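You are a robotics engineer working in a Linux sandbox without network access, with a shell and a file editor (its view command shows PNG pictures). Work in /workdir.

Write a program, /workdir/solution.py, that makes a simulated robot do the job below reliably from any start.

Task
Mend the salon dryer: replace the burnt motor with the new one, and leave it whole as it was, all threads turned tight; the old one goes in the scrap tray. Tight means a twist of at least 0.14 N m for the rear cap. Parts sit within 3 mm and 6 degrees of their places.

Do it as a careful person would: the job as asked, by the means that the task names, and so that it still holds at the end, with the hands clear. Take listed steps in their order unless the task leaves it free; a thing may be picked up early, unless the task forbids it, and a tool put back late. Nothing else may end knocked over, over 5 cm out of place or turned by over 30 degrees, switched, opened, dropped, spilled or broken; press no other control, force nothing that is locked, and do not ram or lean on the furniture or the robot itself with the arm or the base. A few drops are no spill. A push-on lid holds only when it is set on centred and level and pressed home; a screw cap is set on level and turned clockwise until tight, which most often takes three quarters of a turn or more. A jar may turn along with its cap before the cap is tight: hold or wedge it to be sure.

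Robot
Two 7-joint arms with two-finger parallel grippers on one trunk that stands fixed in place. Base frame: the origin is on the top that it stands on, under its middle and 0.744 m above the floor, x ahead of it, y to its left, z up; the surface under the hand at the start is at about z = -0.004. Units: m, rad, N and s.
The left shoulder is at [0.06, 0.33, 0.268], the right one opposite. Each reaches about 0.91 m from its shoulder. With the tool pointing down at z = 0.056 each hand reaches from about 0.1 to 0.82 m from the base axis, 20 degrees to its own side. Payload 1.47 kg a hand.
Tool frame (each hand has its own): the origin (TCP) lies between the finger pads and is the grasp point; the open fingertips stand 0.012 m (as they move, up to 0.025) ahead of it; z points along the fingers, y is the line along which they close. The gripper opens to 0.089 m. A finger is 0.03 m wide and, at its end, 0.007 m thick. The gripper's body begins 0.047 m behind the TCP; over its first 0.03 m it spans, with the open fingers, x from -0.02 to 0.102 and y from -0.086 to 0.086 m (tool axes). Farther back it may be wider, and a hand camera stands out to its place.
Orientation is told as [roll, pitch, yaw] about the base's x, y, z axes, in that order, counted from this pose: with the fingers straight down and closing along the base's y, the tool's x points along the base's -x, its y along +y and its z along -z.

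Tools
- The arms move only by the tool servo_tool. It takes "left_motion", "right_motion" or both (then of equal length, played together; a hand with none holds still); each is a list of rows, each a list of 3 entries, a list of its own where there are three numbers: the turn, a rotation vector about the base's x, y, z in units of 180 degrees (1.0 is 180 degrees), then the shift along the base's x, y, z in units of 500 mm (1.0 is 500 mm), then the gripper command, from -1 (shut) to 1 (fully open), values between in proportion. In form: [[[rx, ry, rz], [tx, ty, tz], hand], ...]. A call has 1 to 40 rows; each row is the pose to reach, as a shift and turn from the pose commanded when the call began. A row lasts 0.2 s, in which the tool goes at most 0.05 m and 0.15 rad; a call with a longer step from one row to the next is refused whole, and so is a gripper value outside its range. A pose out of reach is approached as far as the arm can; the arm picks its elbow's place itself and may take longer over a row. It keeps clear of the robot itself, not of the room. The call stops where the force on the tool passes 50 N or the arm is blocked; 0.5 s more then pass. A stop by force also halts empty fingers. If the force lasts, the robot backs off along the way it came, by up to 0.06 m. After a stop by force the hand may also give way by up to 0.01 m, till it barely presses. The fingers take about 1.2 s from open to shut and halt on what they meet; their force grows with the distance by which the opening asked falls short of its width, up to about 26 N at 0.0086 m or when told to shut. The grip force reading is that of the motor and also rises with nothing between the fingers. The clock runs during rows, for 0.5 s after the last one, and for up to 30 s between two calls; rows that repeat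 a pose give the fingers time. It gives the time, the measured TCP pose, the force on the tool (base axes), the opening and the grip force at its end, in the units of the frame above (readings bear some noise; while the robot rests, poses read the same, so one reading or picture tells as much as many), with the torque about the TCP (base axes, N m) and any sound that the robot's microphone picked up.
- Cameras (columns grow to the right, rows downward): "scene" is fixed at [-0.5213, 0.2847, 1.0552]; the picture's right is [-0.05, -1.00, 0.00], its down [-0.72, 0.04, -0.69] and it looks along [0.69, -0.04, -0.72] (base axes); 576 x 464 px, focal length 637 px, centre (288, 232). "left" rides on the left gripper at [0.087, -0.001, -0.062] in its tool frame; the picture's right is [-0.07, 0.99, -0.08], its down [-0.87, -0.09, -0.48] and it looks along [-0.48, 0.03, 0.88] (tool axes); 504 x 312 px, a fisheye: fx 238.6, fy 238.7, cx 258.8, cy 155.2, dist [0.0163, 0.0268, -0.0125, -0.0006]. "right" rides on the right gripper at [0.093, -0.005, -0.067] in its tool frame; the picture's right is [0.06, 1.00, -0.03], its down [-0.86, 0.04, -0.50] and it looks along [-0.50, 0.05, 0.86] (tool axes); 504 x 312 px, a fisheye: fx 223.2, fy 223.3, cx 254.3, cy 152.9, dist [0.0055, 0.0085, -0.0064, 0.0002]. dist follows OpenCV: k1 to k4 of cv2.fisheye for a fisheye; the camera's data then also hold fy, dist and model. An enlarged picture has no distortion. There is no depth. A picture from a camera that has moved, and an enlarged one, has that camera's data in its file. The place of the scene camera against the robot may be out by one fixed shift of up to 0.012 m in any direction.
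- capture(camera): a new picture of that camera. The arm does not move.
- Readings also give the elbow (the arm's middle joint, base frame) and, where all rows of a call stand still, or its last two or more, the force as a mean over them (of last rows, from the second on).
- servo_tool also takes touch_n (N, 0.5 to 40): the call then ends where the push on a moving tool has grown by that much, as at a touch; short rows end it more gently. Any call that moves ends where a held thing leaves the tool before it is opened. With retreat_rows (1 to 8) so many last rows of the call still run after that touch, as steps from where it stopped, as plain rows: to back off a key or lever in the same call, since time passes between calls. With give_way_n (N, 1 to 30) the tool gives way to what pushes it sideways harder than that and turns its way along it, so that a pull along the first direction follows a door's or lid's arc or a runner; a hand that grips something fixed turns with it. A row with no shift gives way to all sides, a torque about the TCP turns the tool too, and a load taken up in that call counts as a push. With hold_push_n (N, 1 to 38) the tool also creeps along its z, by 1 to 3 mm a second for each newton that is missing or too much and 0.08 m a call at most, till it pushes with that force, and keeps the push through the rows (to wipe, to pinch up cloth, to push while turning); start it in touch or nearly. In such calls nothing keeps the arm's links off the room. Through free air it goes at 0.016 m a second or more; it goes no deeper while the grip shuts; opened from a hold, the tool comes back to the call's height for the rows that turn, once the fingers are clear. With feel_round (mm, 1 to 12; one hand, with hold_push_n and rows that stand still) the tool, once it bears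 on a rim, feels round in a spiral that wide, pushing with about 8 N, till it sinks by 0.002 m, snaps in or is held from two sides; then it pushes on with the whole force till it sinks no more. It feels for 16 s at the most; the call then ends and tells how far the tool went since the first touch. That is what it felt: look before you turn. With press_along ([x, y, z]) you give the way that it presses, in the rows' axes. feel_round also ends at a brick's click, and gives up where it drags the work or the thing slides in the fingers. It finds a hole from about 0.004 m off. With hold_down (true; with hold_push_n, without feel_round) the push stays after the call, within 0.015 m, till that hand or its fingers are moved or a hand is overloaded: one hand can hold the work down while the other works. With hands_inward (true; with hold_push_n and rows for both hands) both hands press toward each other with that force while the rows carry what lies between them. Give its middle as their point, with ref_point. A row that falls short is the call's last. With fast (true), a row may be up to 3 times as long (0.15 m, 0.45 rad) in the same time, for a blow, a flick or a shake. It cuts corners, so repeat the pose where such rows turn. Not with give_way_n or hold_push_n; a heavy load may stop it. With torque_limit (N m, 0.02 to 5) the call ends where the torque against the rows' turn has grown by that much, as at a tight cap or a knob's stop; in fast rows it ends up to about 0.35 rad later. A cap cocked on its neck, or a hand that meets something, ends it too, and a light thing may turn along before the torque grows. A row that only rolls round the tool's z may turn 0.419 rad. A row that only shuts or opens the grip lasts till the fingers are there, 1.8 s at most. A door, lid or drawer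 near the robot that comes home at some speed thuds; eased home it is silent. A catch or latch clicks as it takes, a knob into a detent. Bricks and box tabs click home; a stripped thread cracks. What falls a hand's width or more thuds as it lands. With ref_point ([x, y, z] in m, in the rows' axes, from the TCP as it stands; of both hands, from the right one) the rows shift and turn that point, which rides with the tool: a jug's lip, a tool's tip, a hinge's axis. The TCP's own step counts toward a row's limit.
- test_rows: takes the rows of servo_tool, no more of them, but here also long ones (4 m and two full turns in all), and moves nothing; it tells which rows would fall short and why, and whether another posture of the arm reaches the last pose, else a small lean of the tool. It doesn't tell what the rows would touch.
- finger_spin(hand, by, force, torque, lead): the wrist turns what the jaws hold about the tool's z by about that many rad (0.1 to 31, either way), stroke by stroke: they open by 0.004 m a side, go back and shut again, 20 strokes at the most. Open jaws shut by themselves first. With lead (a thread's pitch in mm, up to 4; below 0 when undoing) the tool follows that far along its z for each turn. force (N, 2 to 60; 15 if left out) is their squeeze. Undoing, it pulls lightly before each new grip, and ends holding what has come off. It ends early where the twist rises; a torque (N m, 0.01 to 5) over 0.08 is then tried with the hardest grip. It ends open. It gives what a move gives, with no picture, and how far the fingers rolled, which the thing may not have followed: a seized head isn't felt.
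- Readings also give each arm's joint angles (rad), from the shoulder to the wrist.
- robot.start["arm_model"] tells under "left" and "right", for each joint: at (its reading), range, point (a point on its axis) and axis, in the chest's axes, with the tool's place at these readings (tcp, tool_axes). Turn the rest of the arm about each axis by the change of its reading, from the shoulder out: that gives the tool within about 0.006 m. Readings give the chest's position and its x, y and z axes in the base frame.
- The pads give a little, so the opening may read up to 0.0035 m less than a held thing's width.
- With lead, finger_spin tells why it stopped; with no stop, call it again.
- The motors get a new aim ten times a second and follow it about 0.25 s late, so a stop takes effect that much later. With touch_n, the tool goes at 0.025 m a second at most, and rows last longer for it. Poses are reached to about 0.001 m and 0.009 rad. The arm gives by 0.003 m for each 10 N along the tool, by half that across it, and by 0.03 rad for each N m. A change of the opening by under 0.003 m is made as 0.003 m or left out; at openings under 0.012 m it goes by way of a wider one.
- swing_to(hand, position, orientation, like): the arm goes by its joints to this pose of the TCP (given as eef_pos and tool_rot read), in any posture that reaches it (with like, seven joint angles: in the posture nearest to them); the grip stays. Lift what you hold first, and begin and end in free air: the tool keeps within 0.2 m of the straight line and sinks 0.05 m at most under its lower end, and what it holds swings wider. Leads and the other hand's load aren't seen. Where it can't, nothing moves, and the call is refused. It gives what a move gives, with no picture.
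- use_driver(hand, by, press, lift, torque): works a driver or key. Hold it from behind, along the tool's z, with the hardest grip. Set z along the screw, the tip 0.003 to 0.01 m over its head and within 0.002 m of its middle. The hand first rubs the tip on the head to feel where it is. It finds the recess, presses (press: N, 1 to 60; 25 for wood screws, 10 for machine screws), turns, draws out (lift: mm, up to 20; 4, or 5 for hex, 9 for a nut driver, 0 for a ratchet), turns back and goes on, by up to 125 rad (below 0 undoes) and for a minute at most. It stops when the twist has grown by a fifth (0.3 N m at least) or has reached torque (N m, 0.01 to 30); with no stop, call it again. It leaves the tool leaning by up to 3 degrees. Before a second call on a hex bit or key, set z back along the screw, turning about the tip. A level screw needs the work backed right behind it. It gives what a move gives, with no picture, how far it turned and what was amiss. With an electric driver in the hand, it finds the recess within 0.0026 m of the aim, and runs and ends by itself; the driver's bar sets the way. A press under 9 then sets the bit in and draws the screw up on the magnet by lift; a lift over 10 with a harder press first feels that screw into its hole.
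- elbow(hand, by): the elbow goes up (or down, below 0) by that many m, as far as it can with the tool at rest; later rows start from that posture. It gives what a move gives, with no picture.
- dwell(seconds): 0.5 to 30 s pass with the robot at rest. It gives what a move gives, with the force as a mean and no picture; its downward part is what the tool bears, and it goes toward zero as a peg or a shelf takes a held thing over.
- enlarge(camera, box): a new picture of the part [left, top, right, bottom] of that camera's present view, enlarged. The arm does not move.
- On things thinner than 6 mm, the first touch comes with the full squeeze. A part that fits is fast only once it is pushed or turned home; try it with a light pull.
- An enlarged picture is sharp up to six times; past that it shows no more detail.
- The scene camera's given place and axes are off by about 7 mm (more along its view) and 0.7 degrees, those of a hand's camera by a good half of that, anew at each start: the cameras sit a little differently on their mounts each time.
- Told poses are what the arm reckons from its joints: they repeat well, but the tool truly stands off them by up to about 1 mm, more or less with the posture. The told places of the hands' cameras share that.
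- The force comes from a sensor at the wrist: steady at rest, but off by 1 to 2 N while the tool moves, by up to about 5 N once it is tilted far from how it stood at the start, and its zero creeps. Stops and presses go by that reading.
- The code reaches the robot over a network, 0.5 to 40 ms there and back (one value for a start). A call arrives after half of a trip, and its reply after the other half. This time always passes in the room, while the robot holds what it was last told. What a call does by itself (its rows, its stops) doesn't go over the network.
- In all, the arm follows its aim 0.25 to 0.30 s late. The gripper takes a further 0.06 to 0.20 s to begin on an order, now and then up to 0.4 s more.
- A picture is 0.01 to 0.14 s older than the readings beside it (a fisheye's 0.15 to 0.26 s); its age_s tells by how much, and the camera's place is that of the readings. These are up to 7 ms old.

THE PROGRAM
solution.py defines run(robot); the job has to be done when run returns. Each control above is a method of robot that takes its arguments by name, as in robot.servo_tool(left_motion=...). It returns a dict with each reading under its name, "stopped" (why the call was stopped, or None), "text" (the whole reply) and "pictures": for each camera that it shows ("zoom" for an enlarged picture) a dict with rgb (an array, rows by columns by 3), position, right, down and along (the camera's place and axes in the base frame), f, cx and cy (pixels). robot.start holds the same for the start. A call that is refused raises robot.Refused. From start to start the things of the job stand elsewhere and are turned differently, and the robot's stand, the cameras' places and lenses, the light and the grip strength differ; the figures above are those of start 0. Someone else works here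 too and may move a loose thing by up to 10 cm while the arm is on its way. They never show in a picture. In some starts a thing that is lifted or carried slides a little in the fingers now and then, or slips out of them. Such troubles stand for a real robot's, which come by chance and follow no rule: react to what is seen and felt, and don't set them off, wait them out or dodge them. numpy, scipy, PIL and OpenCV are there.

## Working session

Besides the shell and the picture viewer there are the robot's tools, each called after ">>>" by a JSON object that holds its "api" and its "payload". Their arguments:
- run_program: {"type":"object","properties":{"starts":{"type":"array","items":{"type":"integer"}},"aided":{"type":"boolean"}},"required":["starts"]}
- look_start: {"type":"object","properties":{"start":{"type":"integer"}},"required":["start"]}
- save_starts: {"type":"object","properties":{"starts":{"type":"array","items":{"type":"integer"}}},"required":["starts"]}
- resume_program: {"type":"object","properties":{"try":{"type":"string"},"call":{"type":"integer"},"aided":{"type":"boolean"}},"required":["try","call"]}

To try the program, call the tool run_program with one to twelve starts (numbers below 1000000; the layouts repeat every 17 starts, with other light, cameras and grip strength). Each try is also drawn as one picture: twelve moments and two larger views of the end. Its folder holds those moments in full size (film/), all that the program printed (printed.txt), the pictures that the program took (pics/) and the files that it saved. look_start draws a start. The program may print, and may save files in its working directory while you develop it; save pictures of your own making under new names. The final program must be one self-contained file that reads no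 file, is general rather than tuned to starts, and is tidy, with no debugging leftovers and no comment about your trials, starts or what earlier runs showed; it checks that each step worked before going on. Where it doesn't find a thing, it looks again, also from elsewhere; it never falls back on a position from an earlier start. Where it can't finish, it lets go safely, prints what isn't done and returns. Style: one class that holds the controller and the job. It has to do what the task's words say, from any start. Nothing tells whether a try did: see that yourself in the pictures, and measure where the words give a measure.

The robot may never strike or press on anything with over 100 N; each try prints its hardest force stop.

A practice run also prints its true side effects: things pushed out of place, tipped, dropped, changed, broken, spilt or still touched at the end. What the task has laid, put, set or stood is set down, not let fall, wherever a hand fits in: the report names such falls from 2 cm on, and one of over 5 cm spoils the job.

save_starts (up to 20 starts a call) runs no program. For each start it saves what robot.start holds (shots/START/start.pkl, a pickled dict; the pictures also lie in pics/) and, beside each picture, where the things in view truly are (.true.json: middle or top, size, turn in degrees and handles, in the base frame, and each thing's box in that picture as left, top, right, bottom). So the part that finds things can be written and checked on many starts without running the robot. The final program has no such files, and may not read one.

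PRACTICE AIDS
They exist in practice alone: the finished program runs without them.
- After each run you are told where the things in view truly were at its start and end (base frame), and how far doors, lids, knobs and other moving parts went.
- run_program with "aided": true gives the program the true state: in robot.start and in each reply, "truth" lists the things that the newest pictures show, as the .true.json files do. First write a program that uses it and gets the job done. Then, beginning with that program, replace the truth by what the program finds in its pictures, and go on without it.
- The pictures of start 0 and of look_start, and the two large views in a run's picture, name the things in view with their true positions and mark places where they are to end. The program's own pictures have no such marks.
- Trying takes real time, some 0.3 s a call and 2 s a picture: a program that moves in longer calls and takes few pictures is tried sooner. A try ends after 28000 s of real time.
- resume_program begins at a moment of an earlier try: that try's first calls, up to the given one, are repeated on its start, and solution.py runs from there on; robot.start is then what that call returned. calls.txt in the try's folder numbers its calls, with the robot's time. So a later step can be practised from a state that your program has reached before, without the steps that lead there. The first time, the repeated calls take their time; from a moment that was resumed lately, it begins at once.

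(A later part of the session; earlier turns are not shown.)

```bash
cd /workdir && sed -n 1,420p src/main.py
```

```text
"""Mend the salon dryer: swap its burnt motor for the new one and close it again.

The left hand does the work and its camera finds everything; the right hand holds
the dryer down while parts are pulled out of it. Units: m, rad, N and s.
"""
from collections import namedtuple
from contextlib import suppress

import cv2
import numpy as np
from scipy import ndimage
from scipy.optimize import least_squares
from scipy.spatial.transform import Rotation

# A round part in nominal sizes. width: where it is gripped; seat: its top over the table when
# fitted; grip: the TCP over its top; entered: no higher than this over its seat, it has passed
# the rim of the dryer's neck; ring: the radius of the sharpest circle on its top;
# edges: the radius and the depth under its top of other circles that show on it.
Part = namedtuple("Part", "name width height seat grip entered ring edges")
CAP = Part("rear cap", 0.056, 0.036, 0.1367, -0.002, 0.0067, 0.0065, ((0.0264, 0), (0.028, 0.0354)))
FILTER = Part("lint filter", 0.046, 0.021, 0.130, 0.005, 0.009, 0.019, ((0.022, 0), (0.023, 0.0204)))
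OLD_MOTOR = Part("burnt motor", 0.0365, 0.044, 0.125, 0.009, 0.023, 0.0166,
                 ((0.0177, 0), (0.0207, 0.0152), (0.0207, 0.0426)))
NEW_MOTOR = OLD_MOTOR._replace(name="new motor")
MOTORS = (OLD_MOTOR, NEW_MOTOR)
CAN = Part("motor's can", 0.0415, 0.028, None, 0.012, None, None, ())
NECK = Part("dryer's neck", 0.049, 0.009, 0.1095, None, None, 0.024, ())

HANDLE_TOP = 0.075        # over the table
HOLD_POINT = 0.075        # along the handle, from the dryer's axis
TRAY_FLOOR = 0.004
TRAY_RIM = 0.025
THREAD_PITCH = 0.003
TIGHT = 0.28              # N m, twice what the task asks

FULL_GAP = 0.089
FINGERTIP = 0.024         # ahead of the TCP when nearly shut
PAD_DEPTH = 0.016         # where the pads bear on a part, ahead of the TCP
TRAVEL = 0.22             # TCP over the table: a held part clears the dryer
HOVER = 0.05              # TCP over a part for a close look
ASIDE = 0.07              # TCP beside a point for the camera to look straight down on it
COLUMN_ROOM = 0.19        # the wrist keeps this far from the arm's own column
STROKE = 4.8              # roll of the wrist between two grips of the cap
TIP_UP = 0.9              # turned so far, a lying motor settles on its heavy foot
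SURVEY = (0.3, -0.35, -1.0)   # bearings from the left shoulder for looking over the table
MAP_STEP = 0.004
TRIES = 5

UP = np.array([0.0, 0.0, 1.0])
FINGERS_DOWN = np.diag([-1.0, 1.0, -1.0])

Setback = InterruptedError    # a step went wrong, but may be tried again
Stuck = RuntimeError          # the job cannot go on


# ------------------------------------------------------------------ geometry

def turn(vector):
    return Rotation.from_rotvec(vector).as_matrix()


def turn_between(start, end):
    return Rotation.from_matrix(end @ start.T).as_rotvec()


def heading(angle):
    return np.stack([np.cos(angle), np.sin(angle), np.zeros_like(angle)], axis=-1)


def bearing(vector):
    return float(np.arctan2(vector[1], vector[0]))


def span(vector):
    """Length as seen from above."""
    return np.hypot(vector[..., 0], vector[..., 1])


def at_height(point, z):
    return np.array([point[0], point[1], z])


def level_grid(centre, half, step):
    ticks = np.arange(-round(half / step), round(half / step) + 1) * step
    x, y = np.meshgrid(ticks, ticks, indexing="ij")
    return centre + np.stack([x, y, np.zeros_like(x)], axis=-1)


def grid_step(grid):
    return grid[1, 0, 0] - grid[0, 0, 0]


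def tool_axes(yaw, lean=0.0):
    """Fingers down; a lean above zero tips the wrist toward the camera's side."""
    return turn(yaw * UP) @ turn([0.0, -lean, 0.0]) @ FINGERS_DOWN


def hand_outline(gap):
    """Points on the underside of a hand and its camera, in the tool frame."""
    fingers = [(x, side * (gap / 2 + out), z) for x in (-0.015, 0.015) for side in (-1, 1)
               for out, z in ((0.007, 0.022), (0.018, -0.015), (0.042, -0.047))]
    camera = [(x, y, z) for x, z in ((0.07, -0.05), (0.102, -0.047), (0.112, -0.08)) for y in (-0.02, 0.02)]
    body = [0.05 * way - back * UP for way in heading(np.arange(8) * np.pi / 4) for back in (0.1, 0.18, 0.27)]
    return np.array(fingers + camera + body)


def arm_pose(model, joints):
    """TCP, tool axes, joint points and joint axes, in the chest's frame."""
    spin, shift, points, axes = np.eye(3), np.zeros(3), [], []
    turns = turn(np.array(model["axis"]) * (joints - model["at"])[:, None])
    for point, axis, step in zip(np.array(model["point"]), model["axis"], turns):
        points.append(spin @ point + shift)
        axes.append(spin @ axis)
        shift = shift + spin @ (point - step @ point)
        spin = spin @ step
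    return spin @ model["tcp"] + shift, spin @ np.transpose(model["tool_axes"]), np.array(points), np.array(axes)


def arm_posture(model, position, axes):
    """Joint angles with the elbow up for a pose in the chest's frame, or None."""
    joints = np.array([bearing(position - model["point"][0]) * model["axis"][0][2], -0.2, 0, 2.2, 0, 1.1, 0])
    _, reached, _, hinges = arm_pose(model, joints)
    joints[6] = turn_between(reached, axes) @ hinges[6]
    for _ in range(40):
        tcp, reached, points, hinges = arm_pose(model, joints)
        error = np.r_[position - tcp, 0.3 * turn_between(reached, axes), -0.3 * joints[2]]
        if np.abs(error).max() < 1e-5:
            joints[6] = (joints[6] + np.pi) % (2 * np.pi) - np.pi
            low, high = np.transpose(model["range"])
            return joints if np.all((joints > low + 0.08) & (joints < high - 0.08)) else None
        slope = np.vstack([np.cross(hinges, tcp - points).T, 0.3 * hinges.T, 0.3 * np.eye(7)[2]])
        change = np.linalg.solve(slope.T @ slope + 1e-5 * np.eye(7), slope.T @ error)
        joints += change * min(1.0, 0.4 / np.abs(change).max())
    return None


# -------------------------------------------------------------------- vision

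def moved_camera(picture, spin, shift):
    """The picture with its camera turned about the origin and then shifted."""
    axes = {name: spin @ picture[name] for name in ("right", "down", "along")}
    return {**picture, **axes, "position": spin @ picture["position"] + shift}


def project(picture, points):
    rays = points - picture["position"]
    x, y, z = (rays @ picture[name] for name in ("right", "down", "along"))
    if picture.get("model") == "fisheye":
        off_axis = np.hypot(x, y) + 1e-12
        angle = np.minimum(np.arctan2(off_axis, z), 1.5)
        gain = angle * np.polyval([*picture["dist"][::-1], 1.0], angle ** 2) / off_axis
    else:
        gain = 1.0 / np.maximum(z, 1e-4)
    return np.stack([picture["cx"] + picture["f"] * gain * x,
                     picture["cy"] + picture.get("fy", picture["f"]) * gain * y], axis=-1)


def colours_at(picture, points, blur):
    """Colours at a 2-D array of points, blurred over so many metres; black out of view."""
    distance = np.linalg.norm(points.mean(axis=(0, 1)) - picture["position"])
    image = cv2.GaussianBlur(picture["rgb"].astype(np.float32), (0, 0), blur * picture["f"] / distance)
    return cv2.remap(image, project(picture, points).astype(np.float32), None, cv2.INTER_LINEAR)


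def window_mean(image, window, weights=1.0):
    return cv2.filter2D(image.astype(np.float32), -1, (weights * window / window.sum()).astype(np.float32))


def peaks(scores, grid, least, apart, count):
    """The grid's best points, best first."""
    scores, found = scores.copy(), []
    while len(found) < count and scores.max() > least:
        found.append(grid[np.unravel_index(scores.argmax(), scores.shape)])
        scores[span(grid - found[-1]) < apart] = least
    return found


def bare_table(picture, grid, sample):
    """Where the grid shows the plain colour that prevails among its sample cells."""
    colours = colours_at(picture, grid, 0.003)
    logs = np.log(colours + 8)
    light = logs.mean(axis=-1)
    tint = logs[..., [0, 2]] - logs[..., [1]]
    sample = sample & (colours.max(axis=-1) > 40)
    if not sample.any():
        return sample
    return ((span(tint - np.median(tint[sample], axis=0)) < 0.13)
            & (np.abs(light - np.median(light[sample])) < 0.6)
            & (ndimage.morphological_gradient(light, 3) < 0.15))


def reddish(picture, grid):
    red, green, blue = np.moveaxis(colours_at(picture, grid, 0.001), -1, 0)
    return (red > 1.6 * green + 10) & (red > blue)


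def shade(part, colours):
    """The channel that rises outward across the part's ring."""
    red, green, blue = np.moveaxis(colours, -1, 0)
    if part is FILTER:
        return (blue - red) / (blue + red + 30)
    if part is NECK:
        return (red - green) / (red + green + 90)
    light = np.log(colours.mean(axis=-1) + 10)
    return -light if part is CAP else light


def likeness(image, pattern, window, floor):
    """Normalised correlation within a window; contrast under floor counts for little."""
    pattern = (pattern - pattern[window].mean()) / pattern[window].std()
    match = window_mean(image, window, pattern.real)
    if np.iscomplexobj(pattern):
        match = np.hypot(match, window_mean(image, window, pattern.imag))
    spread = np.maximum(window_mean(image ** 2, window) - window_mean(image, window) ** 2, 0)
    return match / np.sqrt(spread + floor ** 2)


def top_scores(picture, part, grid):
    """How much each point of a level grid looks like the middle of the part's top."""
    step = grid_step(grid)
    image = shade(part, colours_at(picture, grid, max(step / 2, 0.0007 if part is FILTER else 0)))
    window = max(0.022, part.ring + 0.002)
    offsets = level_grid(0.0, window, step)
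    r, angle = span(offsets), np.arctan2(offsets[..., 1], offsets[..., 0])
    if part not in MOTORS:
        return likeness(image, 1.0 * (r > part.ring), r < window, 0.1)
    blades = likeness(image, np.exp(11j * (angle - 25 * r)), (r > 0.009) & (r < 0.0155), 0.05)
    hub_and_rim = likeness(image, 1.0 * ((r < 0.0075) | (r > part.ring - 0.0004)), r < 0.018, 0.05)
    return 1.5 * np.sqrt(ndimage.maximum_filter(blades, round(0.004 / step)) * np.maximum(hub_and_rim, 0))


def fit_ring(picture, part, centre):
    """The middle of the part's ring near centre and at its height; None if it doesn't show."""
    spokes = heading(np.linspace(0, 2 * np.pi, 180, endpoint=False))
    for play in (0.004, 0.0025):
        radii = part.ring + np.arange(-play, play, 0.0001)
        image = shade(part, colours_at(picture, centre + spokes[:, None] * radii[:, None], 0.0001))
        rise = ndimage.gaussian_filter(image, (1, 2), order=(0, 1), mode=("wrap", "nearest"))
        edge = centre + spokes * radii[rise.argmax(axis=1), None]
        fit = least_squares(lambda circle, points: span(points - circle) - circle[2], args=(edge,),
                            x0=[*centre[:2], np.median(span(edge - centre))], loss="cauchy", f_scale=play / 12)
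        centre = at_height(fit.x, centre[2])
    shows = np.mean(np.abs(fit.fun) < 0.0004) >= 0.6 and abs(fit.x[2] - part.ring) < 0.0022
    return centre if shows else None


def edge_strength(picture, part, scale, tops, axes):
    """How well the part's circles show, from 0 to 1, for each of several places of its top."""
    whole, near_side = heading(np.arange(48) * np.pi / 24), heading(np.linspace(-1.1, 1.1, 24))

    def shades(beyond):
        circles = [(radius * scale + beyond) * (near_side if depth else whole) + depth * scale * UP
                   for radius, depth in ((part.ring, 0), *part.edges)]
        return np.log(15 + colours_at(picture, tops[:, None] + np.vstack(circles) @ axes.T, 0.0004))

    contrast = np.linalg.norm(shades(0.0008) - shades(-0.0008), axis=-1)
    return (contrast / (contrast + 0.25)).mean(axis=1)


def fit_held(picture, part, scale, top, lean):
    """Top and lean of a part that was gripped with this top and lean, and how well it shows.
    All is in the tool frame; the part can slide along its axis and tip between the pads."""
    slides = np.arange(-0.008, 0.014, 0.00025)
    pivot, axis = at_height(top, PAD_DEPTH), turn([0, lean, 0]) @ UP

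    def moved(slide, tilt):
        return pivot + (top + np.multiply.outer(slide, axis) - pivot) @ turn([0, tilt, 0]).T

    tilts = np.arange(-30, 31) * 0.008
    scores = np.array([edge_strength(picture, part, scale, moved(slides, tilt), turn([0, lean + tilt, 0]))
                       - 0.2 * abs(tilt) - 2 * np.abs(slides) for tilt in tilts])
    row, column = np.unravel_index(scores.argmax(), scores.shape)
    slide, tilt = slides[column] * (abs(slides[column]) > 0.002), tilts[row] * (abs(tilts[row]) > 0.045)
    return moved(slide, tilt), lean + tilt, scores.max()


def other_motor(picture, part, point):
    """Tells whether the part is a motor and the colour at the point is that of the other one."""
    red, _, blue = colours_at(picture, level_grid(point, 0.004, 0.001), 0.001).mean(axis=(0, 1))
    return part in MOTORS and (red > 1.45 * blue) != (part is OLD_MOTOR)


def find_top(picture, part, guess, reach):
    """The middle of the part's top within reach of guess and at its height, or None."""
    grid = level_grid(guess, reach + 0.028, 0.0007)
    scores = top_scores(picture, part, grid) * (span(grid - guess) < reach)
    for peak in peaks(scores, grid, 0.42, 0.01, 4):
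        top = fit_ring(picture, part, peak)
        if top is not None and not other_motor(picture, part, top):
            return top
    return None


def lying_scores(picture, grid, scale, bearings):
    """How much each point of a level grid looks like the middle of a lying motor's can,
    seen from above, for each bearing of its fan."""
    step = grid_step(grid)
    slope = np.linalg.norm(np.gradient(np.log(colours_at(picture, grid, step / 2) + 15), axis=(0, 1)), axis=(0, 3))
    offsets, scores = level_grid(0.0, 0.044, step) / scale, []
    for angle in bearings:
        along, across = offsets @ heading(angle), np.abs(offsets @ heading(angle + np.pi / 2))
        outside = np.minimum(np.maximum(np.abs(along) - CAN.height / 2, across - CAN.width / 2),
                             np.maximum(np.abs(along - 0.0228) - 0.0067, across - 0.0177))
        scores.append(likeness(slope / (slope + 0.15), np.exp(-(outside / step / 1.5) ** 2), outside < 0.006, 0.05))
    return np.array(scores)


def find_lying(picture, motor, guess, scale):
    """The middle of a lying motor's can near guess, and the bearing of its fan; or None."""
    grid, bearings = level_grid(guess, 0.08, 0.001), np.radians(np.arange(0, 360, 3))
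    scores = lying_scores(picture, grid, scale, bearings) * (span(grid - guess) < 0.04)
    way, row, column = np.unravel_index(scores.argmax(), scores.shape)
    turned_round = scores[way - len(bearings) // 2].max()
    if scores.max() < max(0.47, turned_round + 0.06) or other_motor(picture, motor, grid[row, column]):
        return None
    return grid[row, column], bearings[way]


def find_handle(pictures, centre):
    """The bearing of the red strip that leaves the dryer's axis in all the pictures."""
    grid = level_grid(centre, 0.15, 0.002)
    red = np.mean([reddish(picture, grid) for picture in pictures], axis=0)

    def contrast(angle):
        along, across = (grid - centre) @ heading(angle), np.abs((grid - centre) @ heading(angle + np.pi / 2))
        strip = (along > 0.04) & (along < 0.135)
        return red[strip & (across < 0.015)].mean() - 0.5 * red[strip & (across > 0.02) & (across < 0.035)].mean()

    return max(np.radians(np.arange(-180, 180)), key=contrast)


def find_tray(picture, grid):
    """Middle and half width of the one red patch that is as broad as the tray, or None."""
    red = ndimage.binary_fill_holes(ndimage.binary_closing(reddish(picture, grid), iterations=2))
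    depth = ndimage.distance_transform_edt(np.pad(red, 1))[1:-1, 1:-1] * grid_step(grid)
    if not 0.043 < depth.max() < 0.075:
        return None
    return np.median(grid[depth > depth.max() - 0.002], axis=0), depth.max()


class DryerRepair:
    """The controller of both arms, and the job."""

    def __init__(self, robot):
        self.robot = robot
        self.state = robot.start
        self.chest = np.array(robot.start["chest position"])
        self.models = robot.start["arm_model"]
        self.aim = {hand: self.pose(hand) for hand in self.models}      # commanded poses
        self.gap = {hand: self.state[f"{hand}_finger_gap"] for hand in self.models}     # and openings
        self.mount = np.zeros(6)        # turn and shift of the left camera off its told place
        self.lens = self.in_tool_frame(robot.start["pictures"]["left"])
        self.table = 0.0                # the robot stands on the table; measured by touch later
        self.scale = 1.0
        self.map = self.map_at(0)
        self.bare = self.free = None    # cells of the map that show the table; that do so for sure
        self.bench = None               # the table with what stands on it
        self.axis = self.handle = self.tray = None
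        self.on_dryer = {CAP, FILTER, OLD_MOTOR}    # parts that may be on the dryer
        self.places = {}                # tops of the parts that stand outside it
        self.vain_ways = []             # yaws and leans tried since a part was last picked up
        self.dryer_held = False
        self.held = None                # the part in the left hand ...
        self.held_top = self.held_lean = None       # ... and how it sits there, in the tool frame

    # ---------------------------------------------------------------- moving

    def call(self, control, **arguments):
        try:
            return getattr(self.robot, control)(**arguments)
        except self.robot.Refused as refusal:
            raise Setback(f"{control} was refused: {refusal}") from refusal

    def pose(self, hand):
        axes = Rotation.from_euler("xyz", self.state[f"{hand}_tool_rot"]).as_matrix() @ FINGERS_DOWN
        return np.array(self.state[f"{hand}_eef_pos"]), axes

    def shoulder(self, hand):
        return at_height(self.chest + self.models[hand]["point"][0], 0.0)

    def mid_yaw(self, hand, point):
        """The tool's yaw at this point with the wrist in the middle of its roll."""
        return bearing(point - self.shoulder(hand)) + np.pi

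    def posture(self, hand, position, axes):
        return arm_posture(self.models[hand], position - self.chest, axes)

    def row(self, hand, shift, spin):
        return [(spin / np.pi).tolist(), (shift / 0.5).tolist(), float(2 * self.gap[hand] / FULL_GAP - 1)]

    def servo(self, hand, shift=0 * UP, spin=0 * UP, pace=0.04, spin_pace=0.14, rest=0, **options):
        """Shift and turn the tool. Tells whether a touch or torque that was asked for ended it."""
        count = int(np.ceil(max(np.linalg.norm(shift) / pace, np.linalg.norm(spin) / spin_pace, 1)))
        rows = [self.row(hand, shift * k / count, spin * k / count) for k in range(1, count + 1)]
        self.state = self.call("servo_tool", **{f"{hand}_motion": rows + rows[-1:] * rest}, **options)
        stopped = self.state["stopped"] or ""
        felt = "as much as was asked" in stopped or "torque grew" in stopped
        (start, start_axes), (position, axes) = self.aim[hand], self.pose(hand)

        def planned(share):
            return start + share * shift, turn(share * spin) @ start_axes

        def miss(pose):
            return np.linalg.norm(np.r_[pose[0] - position, 0.1 * turn_between(pose[1], axes)])

        aim = min(map(planned, np.linspace(0, 1, 400)), key=miss) if felt else planned(1.0)
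        if "hold_push_n" in options:
            aim = at_height(aim[0], position[2]), aim[1]
        astray = bool(stopped) != felt or miss(aim) > 0.012
        self.aim[hand] = (position, axes) if astray or "measured one" in stopped else aim
        if astray:
            raise Setback(stopped or f"the {hand} hand fell short")
        return felt

    def move(self, hand, position, axes=None, **options):
        start, start_axes = self.aim[hand]
        spin = 0 * UP if axes is None else turn_between(start_axes, axes)
        return self.servo(hand, position - start, spin, **options)

    def move_clear(self, hand, position, axes=None):
```

```bash
cd /workdir && sed -n 420,800p src/main.py
```

```text
    def move_clear(self, hand, position, axes=None):
        """Move slowly through what should be free air."""
        if self.move(hand, position, axes, touch_n=7):
            raise Setback(f"the {hand} hand met something")

    def lower(self, hand, z, force):
        """Go down until the push has grown by force, to z at most. Tells whether it touched."""
        drop = z - self.aim[hand][0][2]
        return self.servo(hand, drop * UP, pace=max(0.002, abs(drop) / 38), touch_n=force)

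    def over(self, point, height=TRAVEL):
        """The place so high over a point of the table, or as near as the left arm's column allows."""
        out = point - self.shoulder("left")
        return at_height(self.shoulder("left") + max(span(out), COLUMN_ROOM) * heading(bearing(out)),
                         self.table + height)

    def rise(self, height=TRAVEL):
        """Lift the left hand straight up, and then away from the arm's column if close to it."""
        position = self.aim["left"][0]
        goal = self.over(position, height)
        if position[2] < goal[2] - 0.1 and span(goal - position) > 0.002:
            self.move("left", position + 0.035 * UP)
        if position[2] < goal[2] - 0.005:
            self.move("left", goal)

    def grip(self, hand, gap):
        gap = min(gap, FULL_GAP)
        if gap != self.gap[hand]:
            self.gap[hand] = gap
            self.servo(hand)

    def swing(self, hand, position, axes):
        joints = self.posture(hand, position, axes)
        if joints is None:
            raise Setback(f"a pose is out of the {hand} arm's reach")
        angles = Rotation.from_matrix(axes @ FINGERS_DOWN).as_euler("xyz")
        self.state = self.call("swing_to", hand=hand, position=position.tolist(),
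                               orientation=angles.tolist(), like=joints.tolist())
        self.aim[hand] = self.pose(hand) if self.state["stopped"] else (position, axes)
        if self.state["stopped"]:
            raise Setback(self.state["stopped"])

    def try_swing(self, position, axes):
        """Swing the left arm to a pose if it can get there; tells whether it did."""
        before = self.state
        try:
            self.swing("left", position, axes)
        except Setback:
            if self.state is not before:
                raise
        return self.state is not before

    def in_reach(self, hand, poses):
        start, start_axes = self.aim[hand]
        rows = [self.row(hand, position - start, turn_between(start_axes, axes)) for position, axes in poses]
        return "fall short" not in self.call("test_rows", **{f"{hand}_motion": rows})["text"]

    def go_over(self, point, yaw):
        self.rise()
        self.swing("left", self.over(point), tool_axes(yaw))

    def go_to_lookout(self, azimuth):
        self.rise(0.33)
        return self.try_swing(self.shoulder("left") + 0.32 * heading(azimuth) + 0.42 * UP,
                              tool_axes(azimuth + np.pi, -0.3))

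    def park_right(self):
        position, rest = self.aim["right"][0], self.shoulder("right") + 0.22 * heading(0.9) + 0.55 * UP
        self.dryer_held = False
        if position[2] < 0.44:
            self.move("right", at_height(position, 0.45))
        if np.linalg.norm(position - rest) > 0.01:
            self.swing("right", rest, tool_axes(0.2))

    def obstacles(self, target):
        """Tops of what stands round a target: the dryer, the tray, loose parts, the arm's
        column, and a slope like the leaflet's wherever the table was not seen."""
        unseen = ndimage.binary_dilation(~self.bench, iterations=10,
                                         mask=~self.bare & (span(self.map - target) > 0.04))
        heights = np.minimum(ndimage.distance_transform_edt(unseen) * MAP_STEP * 1.75, 0.3)
        offsets = self.map - self.axis
        along, across = offsets @ heading(self.handle), offsets @ heading(self.handle + np.pi / 2)
        shapes = [(span(offsets) < 0.035, CAP.seat - 0.01),
                  ((along > 0) & (along < 0.195) & (np.abs(across) < 0.03), HANDLE_TOP + 0.01),
                  (span(self.map - self.shoulder("left")) < 0.055, 0.3)]
        if span(self.tray[0] - target) > self.tray[1]:
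            shapes.append((span(self.map - self.tray[0]) < 1.2 * self.tray[1], TRAY_RIM))
        shapes += [(span(self.map - top) < 0.028, part.height)
                   for part, top in self.places.items() if span(top - target) > 0.02]
        for inside, height in shapes:
            heights = np.maximum(heights, inside * height)
        keep = (heights > 0) & (span(self.map - target) < 0.28)
        return np.c_[self.map[keep][:, :2], self.table + heights[keep]][::2]

    def reach_for(self, target, gap, leans=(0.0, 0.15, -0.15, 0.3, -0.3), cost=lambda yaw, lean: 0.0):
        """Go over a TCP target on the table; gives the yaw and lean with which it is best reached.
        A way's cost counts against the room that it leaves round the hand."""
        tops, outline = self.obstacles(target), hand_outline(gap)
        middle = self.mid_yaw("left", target)

        def wrist_room(yaw, lean):
            return span(target - 0.3 * tool_axes(yaw, lean)[:, 2] - self.shoulder("left")) - COLUMN_ROOM

        def merit(way):
            offsets = (target + outline @ tool_axes(*way).T)[:, None] - tops
            room = np.where(offsets[..., 2] > 0, np.linalg.norm(offsets, axis=-1), span(offsets)).min(initial=0.03)
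            return (room + 0.25 * min(wrist_room(*way), 0.025)
                    - 0.03 * abs(way[1]) - 0.001 * abs(way[0] - middle) - cost(*way))

        ways = [(yaw, lean) for yaw in middle + np.linspace(-2.8, 2.8, 29) for lean in leans
                if wrist_room(yaw, lean) > -0.005 and cost(yaw, lean) < np.inf]
        self.rise()
        for yaw, lean in sorted(ways, key=merit, reverse=True):
            descent = [(target + height * UP, tool_axes(yaw, lean)) for height in (HOVER - 0.005, -0.003)]
            if self.try_swing(self.over(target), tool_axes(yaw)) and self.in_reach("left", descent):
                return yaw, lean
        raise Setback("the left hand finds no way down to the table there")

    # --------------------------------------------------------------- looking

    def in_tool_frame(self, picture):
        position, axes = self.pose("left")
        return moved_camera(picture, axes.T, -axes.T @ position)

    def placed(self, picture, pose, mount):
        """A picture told in the tool frame, put right for the mount and into the base frame."""
        return moved_camera(moved_camera(picture, turn(mount[:3]), mount[3:]), pose[1], pose[0])

    def photo(self, point=None, radius=None):
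        """A picture of the left camera at rest, enlarged round a point if one is given."""
        self.state = self.call("dwell", seconds=0.5)
        if point is None:
            picture = self.call("capture", camera="left")["pictures"]["left"]
        else:
            view = self.placed(self.lens, self.pose("left"), self.mount)
            rim = project(view, point + radius * heading(np.arange(16) * np.pi / 8))
            size = view["rgb"].shape[1::-1]
            low, high = np.clip(rim.min(axis=0), 0, size), np.clip(rim.max(axis=0), 0, size)
            if min(high - low) < 16:
                return self.photo()
            box = [int(edge) for edge in (*low, *high)]
            picture = self.call("enlarge", camera="left", box=box)["pictures"]["zoom"]
        return self.placed(self.in_tool_frame(picture), self.pose("left"), self.mount)

    def sight(self, part, guess, reach):
        return find_top(self.photo(guess, reach + 0.03), part, guess, reach)

    def map_at(self, height, step=MAP_STEP):
        """The grid that covers the table, so high over it."""
        middle = self.shoulder("left") + 0.25 * heading(SURVEY[1])
        return level_grid(at_height(middle, self.table + height), 0.56, step)

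    def survey(self):
        """Map the table, and find the dryer and the tray on it."""
        self.park_right()
        self.grip("left", FULL_GAP)
        pictures = []
        for azimuth in SURVEY:
            self.go_to_lookout(azimuth)
            pictures.append(self.photo())
        middle = span(self.map - self.map.mean(axis=(0, 1)) + 0.08 * heading(SURVEY[1])) < 0.25
        votes = np.sum([bare_table(picture, self.map_at(0), middle) for picture in pictures], axis=0)
        patches, _ = ndimage.label(ndimage.binary_opening(votes > 0, iterations=2))
        self.bare = patches == 1 + np.bincount(patches[middle], minlength=2)[1:].argmax()
        self.free = self.bare & (votes > 1)
        cells = 0.09 / MAP_STEP
        self.bench = ndimage.distance_transform_edt(ndimage.distance_transform_edt(~self.bare) <= cells) > cells
        self.axis = self.search_dryer(pictures)
        self.calibrate()
        self.handle = find_handle(pictures, at_height(self.axis, self.table + HANDLE_TOP - 0.015))
        trays = [tray for tray in map(self.tray_in, pictures) if tray]
        self.tray = max(trays, key=lambda tray: tray[1]) if trays else self.search_tray()

    def lookouts(self, near=None):
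        """Visit the places from which the table is looked over, the nearest first."""
        wanted = bearing((self.aim["left"][0] if near is None else near) - self.shoulder("left"))
        for gap, azimuths in ((FULL_GAP, SURVEY), (0.0, (0.9, 0.0, -0.7, -1.15))):
            self.grip("left", gap)      # the fingers hide other places when shut
            for azimuth in sorted(azimuths, key=lambda a: abs(a - wanted)):
                if self.go_to_lookout(azimuth):
                    yield self.photo()

    def top_map(self, picture, part, height):
        """How much each cell of the map looks like the part's top, so high over the table."""
        return ndimage.maximum_filter(top_scores(picture, part, self.map_at(height, MAP_STEP / 2)), 7)[::2, ::2]

    def search_dryer(self, pictures):
        """The cap's top. The leaflet shows one too, but not in one place in all pictures."""
        inland = ndimage.distance_transform_edt(self.bench) * MAP_STEP > 0.035
        scores = np.mean([self.top_map(picture, CAP, CAP.seat) for picture in pictures], axis=0)
        for _ in self.lookouts():
            for guess in peaks(scores * inland, self.map_at(CAP.seat), 0.2, 0.04, 3):
                top = self.sight(CAP, guess, 0.03)
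                if top is not None:
                    return top
        raise Stuck("the dryer is not to be seen")

    def search_part(self, part, near):
        """Look closely at every small or round thing on the table until the part turns up."""
        r, height = span(level_grid(0.0, 0.06, MAP_STEP)), part.height * self.scale
        for picture in self.lookouts(near):
            clutter = ~bare_table(picture, self.map_at(height / 2), self.free)
            scores = (window_mean(clutter, r < 0.024) - window_mean(clutter, (r > 0.04) & (r < 0.06))
                      + 4 * self.top_map(picture, part, height))
            for guess in peaks(scores * self.bench, self.map_at(height), 0.6, 0.06, 9):
                top = self.sight(part, guess, 0.06)
                if top is not None:
                    return top
        if part not in MOTORS:
            raise Stuck(f"the {part.name} is not to be seen standing on the table")
        return self.stand_up(part, *self.search_lying(part, near))

    def search_lying(self, motor, near):
        """Look down on everything that may be a fallen motor; gives its can's middle and its fan's bearing."""
        height, out = CAN.width * self.scale / 2, span(self.map - self.shoulder("left"))
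        untried = self.bench & (out > 0.1) & (out < 0.65) & (self.map[..., 0] > -0.1)
        for picture in self.lookouts(near):
            scores = lying_scores(picture, self.map_at(height, MAP_STEP / 2), self.scale, np.arange(24) * np.pi / 12)
            scores = ndimage.maximum_filter(scores.max(axis=0), 3)[::2, ::2]
            for guess in peaks(scores * untried, self.map_at(height), 0.44, 0.05, 3):
                untried &= span(self.map - guess) > 0.015
                yaw = self.mid_yaw("left", guess) + 2.8
                if self.try_swing(self.over(guess + ASIDE * heading(yaw), 0.36), tool_axes(yaw)):
                    found = find_lying(self.photo(guess, 0.08), motor, guess, self.scale)
                    if found:
                        return found
        raise Stuck(f"the {motor.name} is not to be seen on the table")

    def tray_in(self, picture):
        return find_tray(picture, level_grid(self.map_at(TRAY_RIM - 0.003).mean(axis=(0, 1)), 0.45, 0.002))

    def search_tray(self):
        for picture in self.lookouts():
            tray = self.tray_in(picture)
            if tray:
                return tray
        raise Stuck("the scrap tray is not to be seen")

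    def feel_top(self, lowest):
        """The height of what lies under the shut fingertips; None if nothing does above lowest."""
        self.grip("left", 0.0)
        touched = self.lower("left", lowest + FINGERTIP, 3)
        return self.pose("left")[0][2] - FINGERTIP if touched else None

    def calibrate(self):
        """Find the dryer's axis and the camera's true mount together: see the cap's badge
        from several sides and heights, and feel how high it is."""
        yaw, views = self.mid_yaw("left", self.axis), []

        def view():
            picture = self.photo(self.axis, 0.045)
            top = find_top(picture, CAP, self.axis, 0.025)
            if top is not None:
                views.append((self.in_tool_frame(picture), self.pose("left"), project(picture, top)))
            return self.axis if top is None else top

        def misfit(guess):
            errors = [(project(self.placed(picture, pose, guess[2:]), at_height(guess, self.axis[2])) - pixel)
                      / picture["f"] for picture, pose, pixel in views]
            return np.r_[np.ravel(errors) / 0.002, guess[2:5] / 0.008, guess[5:] / 0.004]

        for offset in (0.17 * UP, 0.09 * UP + ASIDE * heading(yaw + 1.5)):
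            self.swing("left", self.axis + offset, tool_axes(yaw + 1.5))
            self.axis = view()
        for roll in (2.1, -2.1, 0.0):
            self.swing("left", self.axis + 0.06 * UP, tool_axes(yaw + roll))
            view()
        top = self.feel_top(self.axis[2] - 0.03)
        if top is None:
            raise Setback("the rear cap is not where it was seen")
        self.axis, self.table = at_height(self.axis, top), top - CAP.seat
        self.move("left", self.axis + 0.032 * UP)
        self.grip("left", FULL_GAP)
        self.move("left", self.axis + 0.018 * UP)
        view()
        self.rise()
        if len(views) < 5:
            raise Setback("the rear cap does not show clearly")
        fit = least_squares(misfit, np.r_[self.axis[:2], self.mount], x_scale=0.001)
        self.axis, self.mount = at_height(fit.x, top), fit.x[2:]

    def measure_table(self):
        """Feel the table's height; the cap's height over it gives the parts' size."""
        spot, _ = self.free_spot()
        self.move_clear("left", spot + 0.045 * UP)
        table = self.feel_top(self.table - 0.015)
        self.rise()
        if table is None or abs(table - self.table) > 0.014:
            raise Setback("the table was not felt where it should be")
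        self.table, self.scale = table, (self.axis[2] - table) / CAP.seat

    def free_spot(self, lean=0.0):
        """Go over a bare spot of the table, away from the handle; gives it and the tool's axes there."""
        for _ in range(TRIES):
            grid = self.map_at(0)
            room = ndimage.distance_transform_edt(self.free) * MAP_STEP
            for top in self.places.values():
                room = np.minimum(room, span(grid - top) - 0.03)
            out = span(grid - self.shoulder("left"))
            usable = ((out > 0.24) & (out < 0.5) & (grid[..., 0] > 0.1) & (span(grid - self.axis) > 0.13)
                      & (ndimage.distance_transform_edt(self.bench) * MAP_STEP > 0.09)
                      & ((grid - self.axis) @ heading(self.handle) < -0.06))
            merit = 10 * np.minimum(room, 0.07) - span(grid - self.axis)
            spot = grid[np.unravel_index(np.where(usable, merit, -9).argmax(), merit.shape)]
            way = self.reach_for(spot + 0.025 * UP, 0.07, (lean,))
            bare = bare_table(self.photo(), grid, self.free & (span(grid - spot) < 0.15))
            taken = ~bare & (span(grid - spot) < 0.045)
            if taken.sum() < 12:
                return spot, tool_axes(*way)
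            self.free &= ~taken
        raise Setback("no bare spot was found on the table")

    # -------------------------------------------------------------- handling

    def seat(self, part):
        return at_height(self.axis, self.table + part.seat * self.scale)

    def work_yaw(self):
        """The left hand's yaw at the dryer: the camera away from the handle, if the wrist can."""
        middle = self.mid_yaw("left", self.axis)
        return middle + np.clip((self.handle - middle + np.pi) % (2 * np.pi) - np.pi, -2.6, 2.6)

    def open_round(self, part):
        self.held = None
        self.grip("left", part.width * self.scale + 0.016)

    def squeeze(self, part):
        self.grip("left", 0.0)
        if abs(self.state["left_finger_gap"] - part.width * self.scale) > 0.006:
            raise Setback(f"the fingers did not close on the {part.name}")

    def grasp(self, part, top, yaw, lean=0.0):
        """Take hold of a part from just above it, and note how it sits in the hand."""
        self.open_round(part)
        self.move_clear("left", top + (part.grip + 0.012 * abs(lean)) * UP, tool_axes(yaw, lean))
        self.squeeze(part)
        position, axes = self.pose("left")
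        self.held, self.held_top, self.held_lean = part, axes.T @ (top - position) * [1, 0, 1], lean

    def holding(self):
        return self.held is not None and self.state["left_finger_gap"] > self.held.width * self.scale - 0.008

    def held_at(self):
        position, axes = self.pose("left")
        return position + axes @ self.held_top

    def check_held(self):
        if not self.holding():
            raise Setback(f"the {self.held.name} slipped out of the fingers")

    def pick_up(self, part):
        """Find a part on the table, wherever it is by now, and lift it."""
        top = near = self.places.pop(part, None)

        def tried_in_vain(yaw, lean):
            return sum(0.008 * (abs(yaw - way[0]) < 0.7) + 0.003 * (lean == way[1]) for way in self.vain_ways)

        for _ in range(TRIES):
            guess = self.search_part(part, near) if top is None else top
            self.open_round(part)
            way = self.reach_for(guess + part.grip * UP, self.gap["left"], cost=tried_in_vain)
            top = self.sight(part, guess, 0.11)
            if top is not None and span(top - guess) > 0.005:
                continue
            self.vain_ways.append(way)
            if top is not None:
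                self.move_clear("left", top + HOVER * UP, tool_axes(*way))
                top = self.sight(part, top, 0.012)
            if top is not None:
                self.places[part] = top
                self.grasp(part, top, *way)
                self.vain_ways.clear()
                self.rise()
                return self.check_held()
        raise Setback(f"the {part.name} is not where it was seen")

    def stand_up(self, motor, can, fan):
        """Grip a lying motor by its can, and set it down tipped so far toward its foot
        that it settles on it; gives its top."""
        def fan_side(yaw):
            return np.sign(tool_axes(yaw)[:, 0] @ heading(fan))
```

```bash
cd /workdir && sed -n 800,1130p src/main.py
```

```text
            return np.sign(tool_axes(yaw)[:, 0] @ heading(fan))

        def unfit(yaw, lean):       # the camera lets the hand tip only a little toward its side
            return np.inf if abs(np.sin(yaw - fan)) > 0.1 or lean - fan_side(yaw) * TIP_UP > 0.61 else 0.0

        self.open_round(CAN)
        yaw, lean = self.reach_for(can + CAN.grip * UP, self.gap["left"], (0.3, 0.15, 0.0, -0.15, -0.3, -0.45), unfit)
        axes = tool_axes(yaw, lean)
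        target = can - CAN.grip * axes[:, 2]
        self.move_clear("left", target + HOVER * UP, axes)
        self.lower("left", target[2], 3)
        self.squeeze(CAN)
        lean -= fan_side(yaw) * TIP_UP
        upright = tool_axes(yaw, lean).T @ UP * (motor.height - CAN.height / 2) * self.scale
        self.held, self.held_top = motor, axes.T @ (can - self.pose("left")[0]) + upright
        self.put_aside(lean)
        return self.places.pop(motor)

    def look_in_hand(self):
        """See whether the held part has slid in the fingers since it was picked up."""
        self.check_held()
        picture = self.in_tool_frame(self.photo(self.held_at(), 0.04))
        top, lean, clarity = fit_held(picture, self.held, self.scale, self.held_top, self.held_lean)
        if clarity < 0.45:
            raise Setback(f"the {self.held.name} does not show clearly in the fingers")
        self.held_top, self.held_lean = top, lean

    def put_down(self, spot, axes):
        """Lower the held part onto a spot under the hand and let go once it bears."""
        part = self.held
        self.check_held()
        top = spot + part.height * self.scale * UP
        target = top - axes @ self.held_top
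        self.places[part] = top
        self.move_clear("left", target + 0.025 * UP, axes)
        if not self.lower("left", target[2] - 0.01, 4):
            raise Setback(f"nothing was felt under the {part.name}")
        self.check_held()
        self.open_round(part)
        self.on_dryer.discard(part)
        self.rise()

    def put_aside(self, lean=0.0):
        self.put_down(*self.free_spot(lean))

    def top_on_dryer(self, part):
        """Feel for the part on the dryer's axis; gives its top, or None if it is not there."""
        seat = self.seat(part)
        self.go_over(seat, self.work_yaw())
        self.move_clear("left", seat + (part.height + FINGERTIP + 0.005) * UP)
        top = self.feel_top(seat[2] - 0.006)
        self.servo("left", 0.012 * UP)
        return None if top is None or top < seat[2] - 0.0035 else at_height(seat, top)

    def look_down_on(self, part):
        """Tells whether the part is seen in its place; follows the dryer if it has shifted in its stand."""
        seat, yaw = self.seat(part), self.work_yaw()
        self.go_over(seat + ASIDE * heading(yaw), yaw)
        top = self.sight(part, seat, 0.008)
        if top is not None and span(top - seat) > 0.0025:
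            self.axis = at_height(top, self.axis[2])
        return top is not None

    def hold_dryer(self):
        """Press the handle into its stand with the right hand, which leans away from the left."""
        if self.dryer_held:
            return
        if (self.aim["left"][0] - self.axis) @ heading(self.handle) > -0.05:
            self.go_to_lookout(SURVEY[0])
        tip = at_height(self.axis + HOLD_POINT * heading(self.handle), self.table + HANDLE_TOP * self.scale)
        away = bearing(heading(self.handle) + 2 * heading(self.mid_yaw("right", tip)))
        axes = turn(0.45 * heading(away + np.pi / 2)) @ tool_axes(away + np.pi / 2)
        target = tip - FINGERTIP * axes[:, 2]
        self.grip("right", 0.0)
        self.swing("right", target + 0.3 * UP, axes)
        self.move_clear("right", target + 0.02 * UP)
        if not self.lower("right", target[2] - 0.012, 5):
            raise Setback("the right hand did not feel the handle")
        self.servo("right", rest=8, hold_push_n=10, hold_down=True, press_along=[0, 0, -1])
        self.dryer_held = True

    def roll(self, angle, **options):
        """Turn the left hand about the dryer's axis; above zero undoes the cap."""
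        return self.servo("left", spin=angle * UP, **options)

    def grasp_cap(self, top, roll):
        """Grip the cap on the dryer, with the wrist rolled so far from its middle."""
        yaw = self.mid_yaw("left", top) + roll
        self.open_round(CAP)
        self.move("left", at_height(self.aim["left"][0], max(self.aim["left"][0][2], top[2] + HOVER)))
        self.swing("left", top + HOVER * UP, tool_axes(yaw))
        self.grasp(CAP, top, yaw)

    def unscrew_cap(self, top):
        """Undo the cap stroke by stroke until it lifts freely."""
        climb = THREAD_PITCH * self.scale * STROKE / (2 * np.pi) * UP
        self.grasp_cap(top, -STROKE / 2)
        for stroke in range(8):
            self.roll(STROKE, shift=climb)
            if stroke >= 2:
                snagged = self.servo("left", 0.005 * UP, pace=0.002, rest=3, touch_n=6)
                if not snagged and self.state["left_ft_force"][2] > -1.5:
                    return
                self.servo("left", -0.005 * UP, pace=0.002, touch_n=6)
            self.grip("left", CAP.width * self.scale + 0.014)
            self.roll(-STROKE, spin_pace=0.4)
            self.squeeze(CAP)
        raise Stuck("the rear cap does not come off")

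    def rock_off_filter(self):
        """Unclip the held filter and rock it off the motor, which may follow a straight pull."""
        for angle in (0.055, 0.07, 0.085):
            (start, axes), height = self.aim["left"], self.held_at()[2]
            for _ in range(8):
                self.servo("left", 0.0015 * UP, rest=1)
                if self.held_at()[2] > height + 0.002:
                    break
            for step in range(2, 18):
                tilt = turn((-1) ** step * angle * axes[:, 0])
                self.move("left", start + (0.001 * step - 0.018) * UP + 0.018 * tilt @ UP, tilt @ axes, rest=1)
            self.move("left", start + 0.018 * UP, axes)
            self.draw_up()
            if any(self.sight(motor, self.seat(motor) + 0.008 * UP, 0.015) is not None for motor in MOTORS):
                return
            self.lower("left", start[2], 8)
        raise Setback("the motor does not part from the lint filter")

    def draw_up(self):
        self.servo("left", 0.035 * UP, pace=0.002)
        self.check_held()
        self.rise()

    def take_off(self, part):
        """Take a part off the dryer into the left hand. Tells whether it was there."""
        if part not in self.on_dryer:
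            return False
        if part is not CAP:
            self.hold_dryer()
        top = self.top_on_dryer(part)
        if top is None:
            self.on_dryer.discard(part)
            return False
        if part is CAP:
            self.unscrew_cap(top)
        else:
            self.grasp(part, top, self.work_yaw())
        if part is FILTER:
            self.rock_off_filter()
        else:
            self.draw_up()
        return True

    def insert(self):
        """Lower the held part into its place on the dryer and let go of it."""
        part, yaw = self.held, self.work_yaw()
        seat = self.seat(part)
        self.on_dryer.add(part)
        self.go_over(seat, yaw)
        ring = heading(yaw + np.pi / 3 * np.array([0, 3, 1, 4, 2, 5]))
        for nudge in (0 * UP, *(0.0012 * ring), *(0.0024 * ring)):
            self.look_in_hand()
            axes = tool_axes(yaw, self.held_lean)
            home = seat + nudge - axes @ self.held_top
            clear = home + (part.height * self.scale + 0.002) * UP
            self.move_clear("left", clear + 0.004 * UP, axes)
            self.move_clear("left", at_height(2 * clear - self.pose("left")[0], clear[2]))
            self.lower("left", home[2] - 0.004, 5 if part is CAP else 10)
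            self.check_held()
            if self.held_at()[2] < seat[2] + part.entered:
                self.open_round(part)
                self.places.pop(part)
                self.move("left", at_height(self.aim["left"][0], seat[2] + HOVER + 0.01))
                return
            self.move("left", clear + 0.01 * UP)
        raise Setback(f"the {part.name} does not enter its place")

    def press_home(self, part):
        """Push on the rim of an inserted part with both fingertips."""
        seat = self.seat(part)
        self.swing("left", seat + (HOVER + 0.01) * UP, tool_axes(self.work_yaw()))
        self.grip("left", part.width * self.scale - 0.015)
        for force in (16, 26):
            if not self.lower("left", seat[2] + FINGERTIP - 0.011, force):
                raise Setback(f"the {part.name} is not felt in its place")
            if self.pose("left")[0][2] - FINGERTIP < seat[2] + 0.0023:
                return
        raise Setback(f"the {part.name} does not go home")

    def screw_down(self):
        """Turn the cap stroke by stroke until it binds at the end of its thread."""
        seat = self.seat(CAP)
        for _ in range(6):
            self.grasp_cap(seat + 0.002 * UP, STROKE / 2)
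            if any(self.roll(-STROKE / 4, hold_push_n=4, torque_limit=0.12) for _ in range(4)):
                self.open_round(CAP)
                top = self.top_on_dryer(CAP)
                if top is not None and top[2] < seat[2] + 0.001:
                    return
        raise Setback("the rear cap does not run down its thread")

    def tighten(self):
        self.grasp_cap(self.seat(CAP), 1.0)
        slack = self.call("dwell", seconds=0.5)["left_ft_torque"][2]
        for _ in range(80):
            self.roll(-0.015, rest=2)
            if self.state["left_ft_torque"][2] - max(slack, 0.0) > TIGHT:
                self.open_round(CAP)
                return
        raise Setback("the rear cap does not get tight")

    # --------------------------------------------------------------- the job

    def remove(self, part):
        if self.take_off(part):
            self.put_aside()

    def scrap_old_motor(self):
        if not self.take_off(OLD_MOTOR):
            self.park_right()
            self.tray = self.search_tray()
            self.pick_up(OLD_MOTOR)
        for _ in range(TRIES):
            middle = self.tray[0]
            out = middle - self.shoulder("left")
            spot = at_height(middle + np.clip(COLUMN_ROOM - span(out), 0, 0.015) * heading(bearing(out)),
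                             self.table + TRAY_FLOOR)
            yaw, lean = self.reach_for(spot + (OLD_MOTOR.height + OLD_MOTOR.grip) * UP, 0.055, (0.0, 0.1, 0.2, 0.3))
            self.park_right()
            self.move("left", self.aim["left"][0], tool_axes(yaw, 0.15))     # to see past the motor
            tray = self.tray_in(self.photo())
            if tray is None:
                raise Setback("the scrap tray is not where it was seen")
            self.tray = tray
            if span(tray[0] - middle) < 0.008:
                break
        else:
            raise Setback("the scrap tray does not stay in one place")
        self.put_down(spot, tool_axes(yaw, lean))
        if not self.old_motor_scrapped():
            raise Setback("the burnt motor is not seen in the scrap tray")

    def old_motor_scrapped(self):
        place = self.places[OLD_MOTOR]
        for roll in (0.0, 1.5, -1.5):
            self.go_over(place, self.mid_yaw("left", place) + roll)
            top, (middle, half_width) = self.sight(OLD_MOTOR, place, 0.05), self.tray_in(self.photo()) or self.tray
            if top is not None:
                return span(top - middle) < half_width
        return False

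    def set_in(self, part, beneath):
        """Fetch a part and set it on the dryer, from scratch if an earlier attempt left it there."""
        self.remove(part)
        self.park_right()
        self.pick_up(part)
        self.look_down_on(beneath)
        self.insert()

    def push_in(self, part, beneath):
        self.set_in(part, beneath)
        self.press_home(part)
        if not self.look_down_on(part):
            raise Setback(f"the {part.name} is not seen in its place")

    def screw_on_cap(self):
        self.set_in(CAP, FILTER)
        self.screw_down()
        self.tighten()

    def look_over_work(self):
        if OLD_MOTOR not in self.places or not self.old_motor_scrapped():
            self.scrap_old_motor()
        if not self.look_down_on(CAP):
            raise Setback("the rear cap is not seen on the dryer")

    def recover(self):
        """After a setback: set down what the left hand carries, and bring both hands up."""
        if self.holding():
            top, seat = self.held_at(), self.seat(self.held)
            if span(top - seat) > 0.01 or top[2] > seat[2] + self.held.entered:
                try:
                    self.put_aside()
                except Setback:
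                    if self.holding():
                        self.lower("left", self.table, 4)
        elif self.held:
            self.places[self.held] = at_height(self.held_at(), self.table + self.held.height * self.scale)
        self.held = None
        self.grip("left", max(self.gap["left"], self.state["left_finger_gap"] + 0.016))
        self.rise()
        self.park_right()

    def attempt(self, step, *arguments):
        for _ in range(TRIES):
            try:
                return step(*arguments)
            except Setback as setback:
                reason = setback
                print(f"Setback: {reason}")
            with suppress(Setback):
                self.recover()
        raise Stuck(reason)

    def run(self):
        steps = {"find the dryer": (self.survey,),
                 "measure the table": (self.measure_table,),
                 "take off the rear cap": (self.remove, CAP),
                 "take off the lint filter": (self.remove, FILTER),
                 "put the burnt motor in the scrap tray": (self.scrap_old_motor,),
                 "fit the new motor": (self.push_in, NEW_MOTOR, NECK),
                 "fit the lint filter": (self.push_in, FILTER, NEW_MOTOR),
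                 "screw the rear cap tight": (self.screw_on_cap,),
                 "look over the work": (self.look_over_work,)}
        try:
            for name in list(steps):
                self.attempt(*steps[name])
                del steps[name]
            print("The dryer is mended.")
        except Stuck as reason:
            print(f"Stopped: {reason}. Not done: {'; '.join(steps)}.")
        with suppress(Setback):
            self.recover()
            self.rise(0.33)


def run(robot):
    DryerRepair(robot).run()
```

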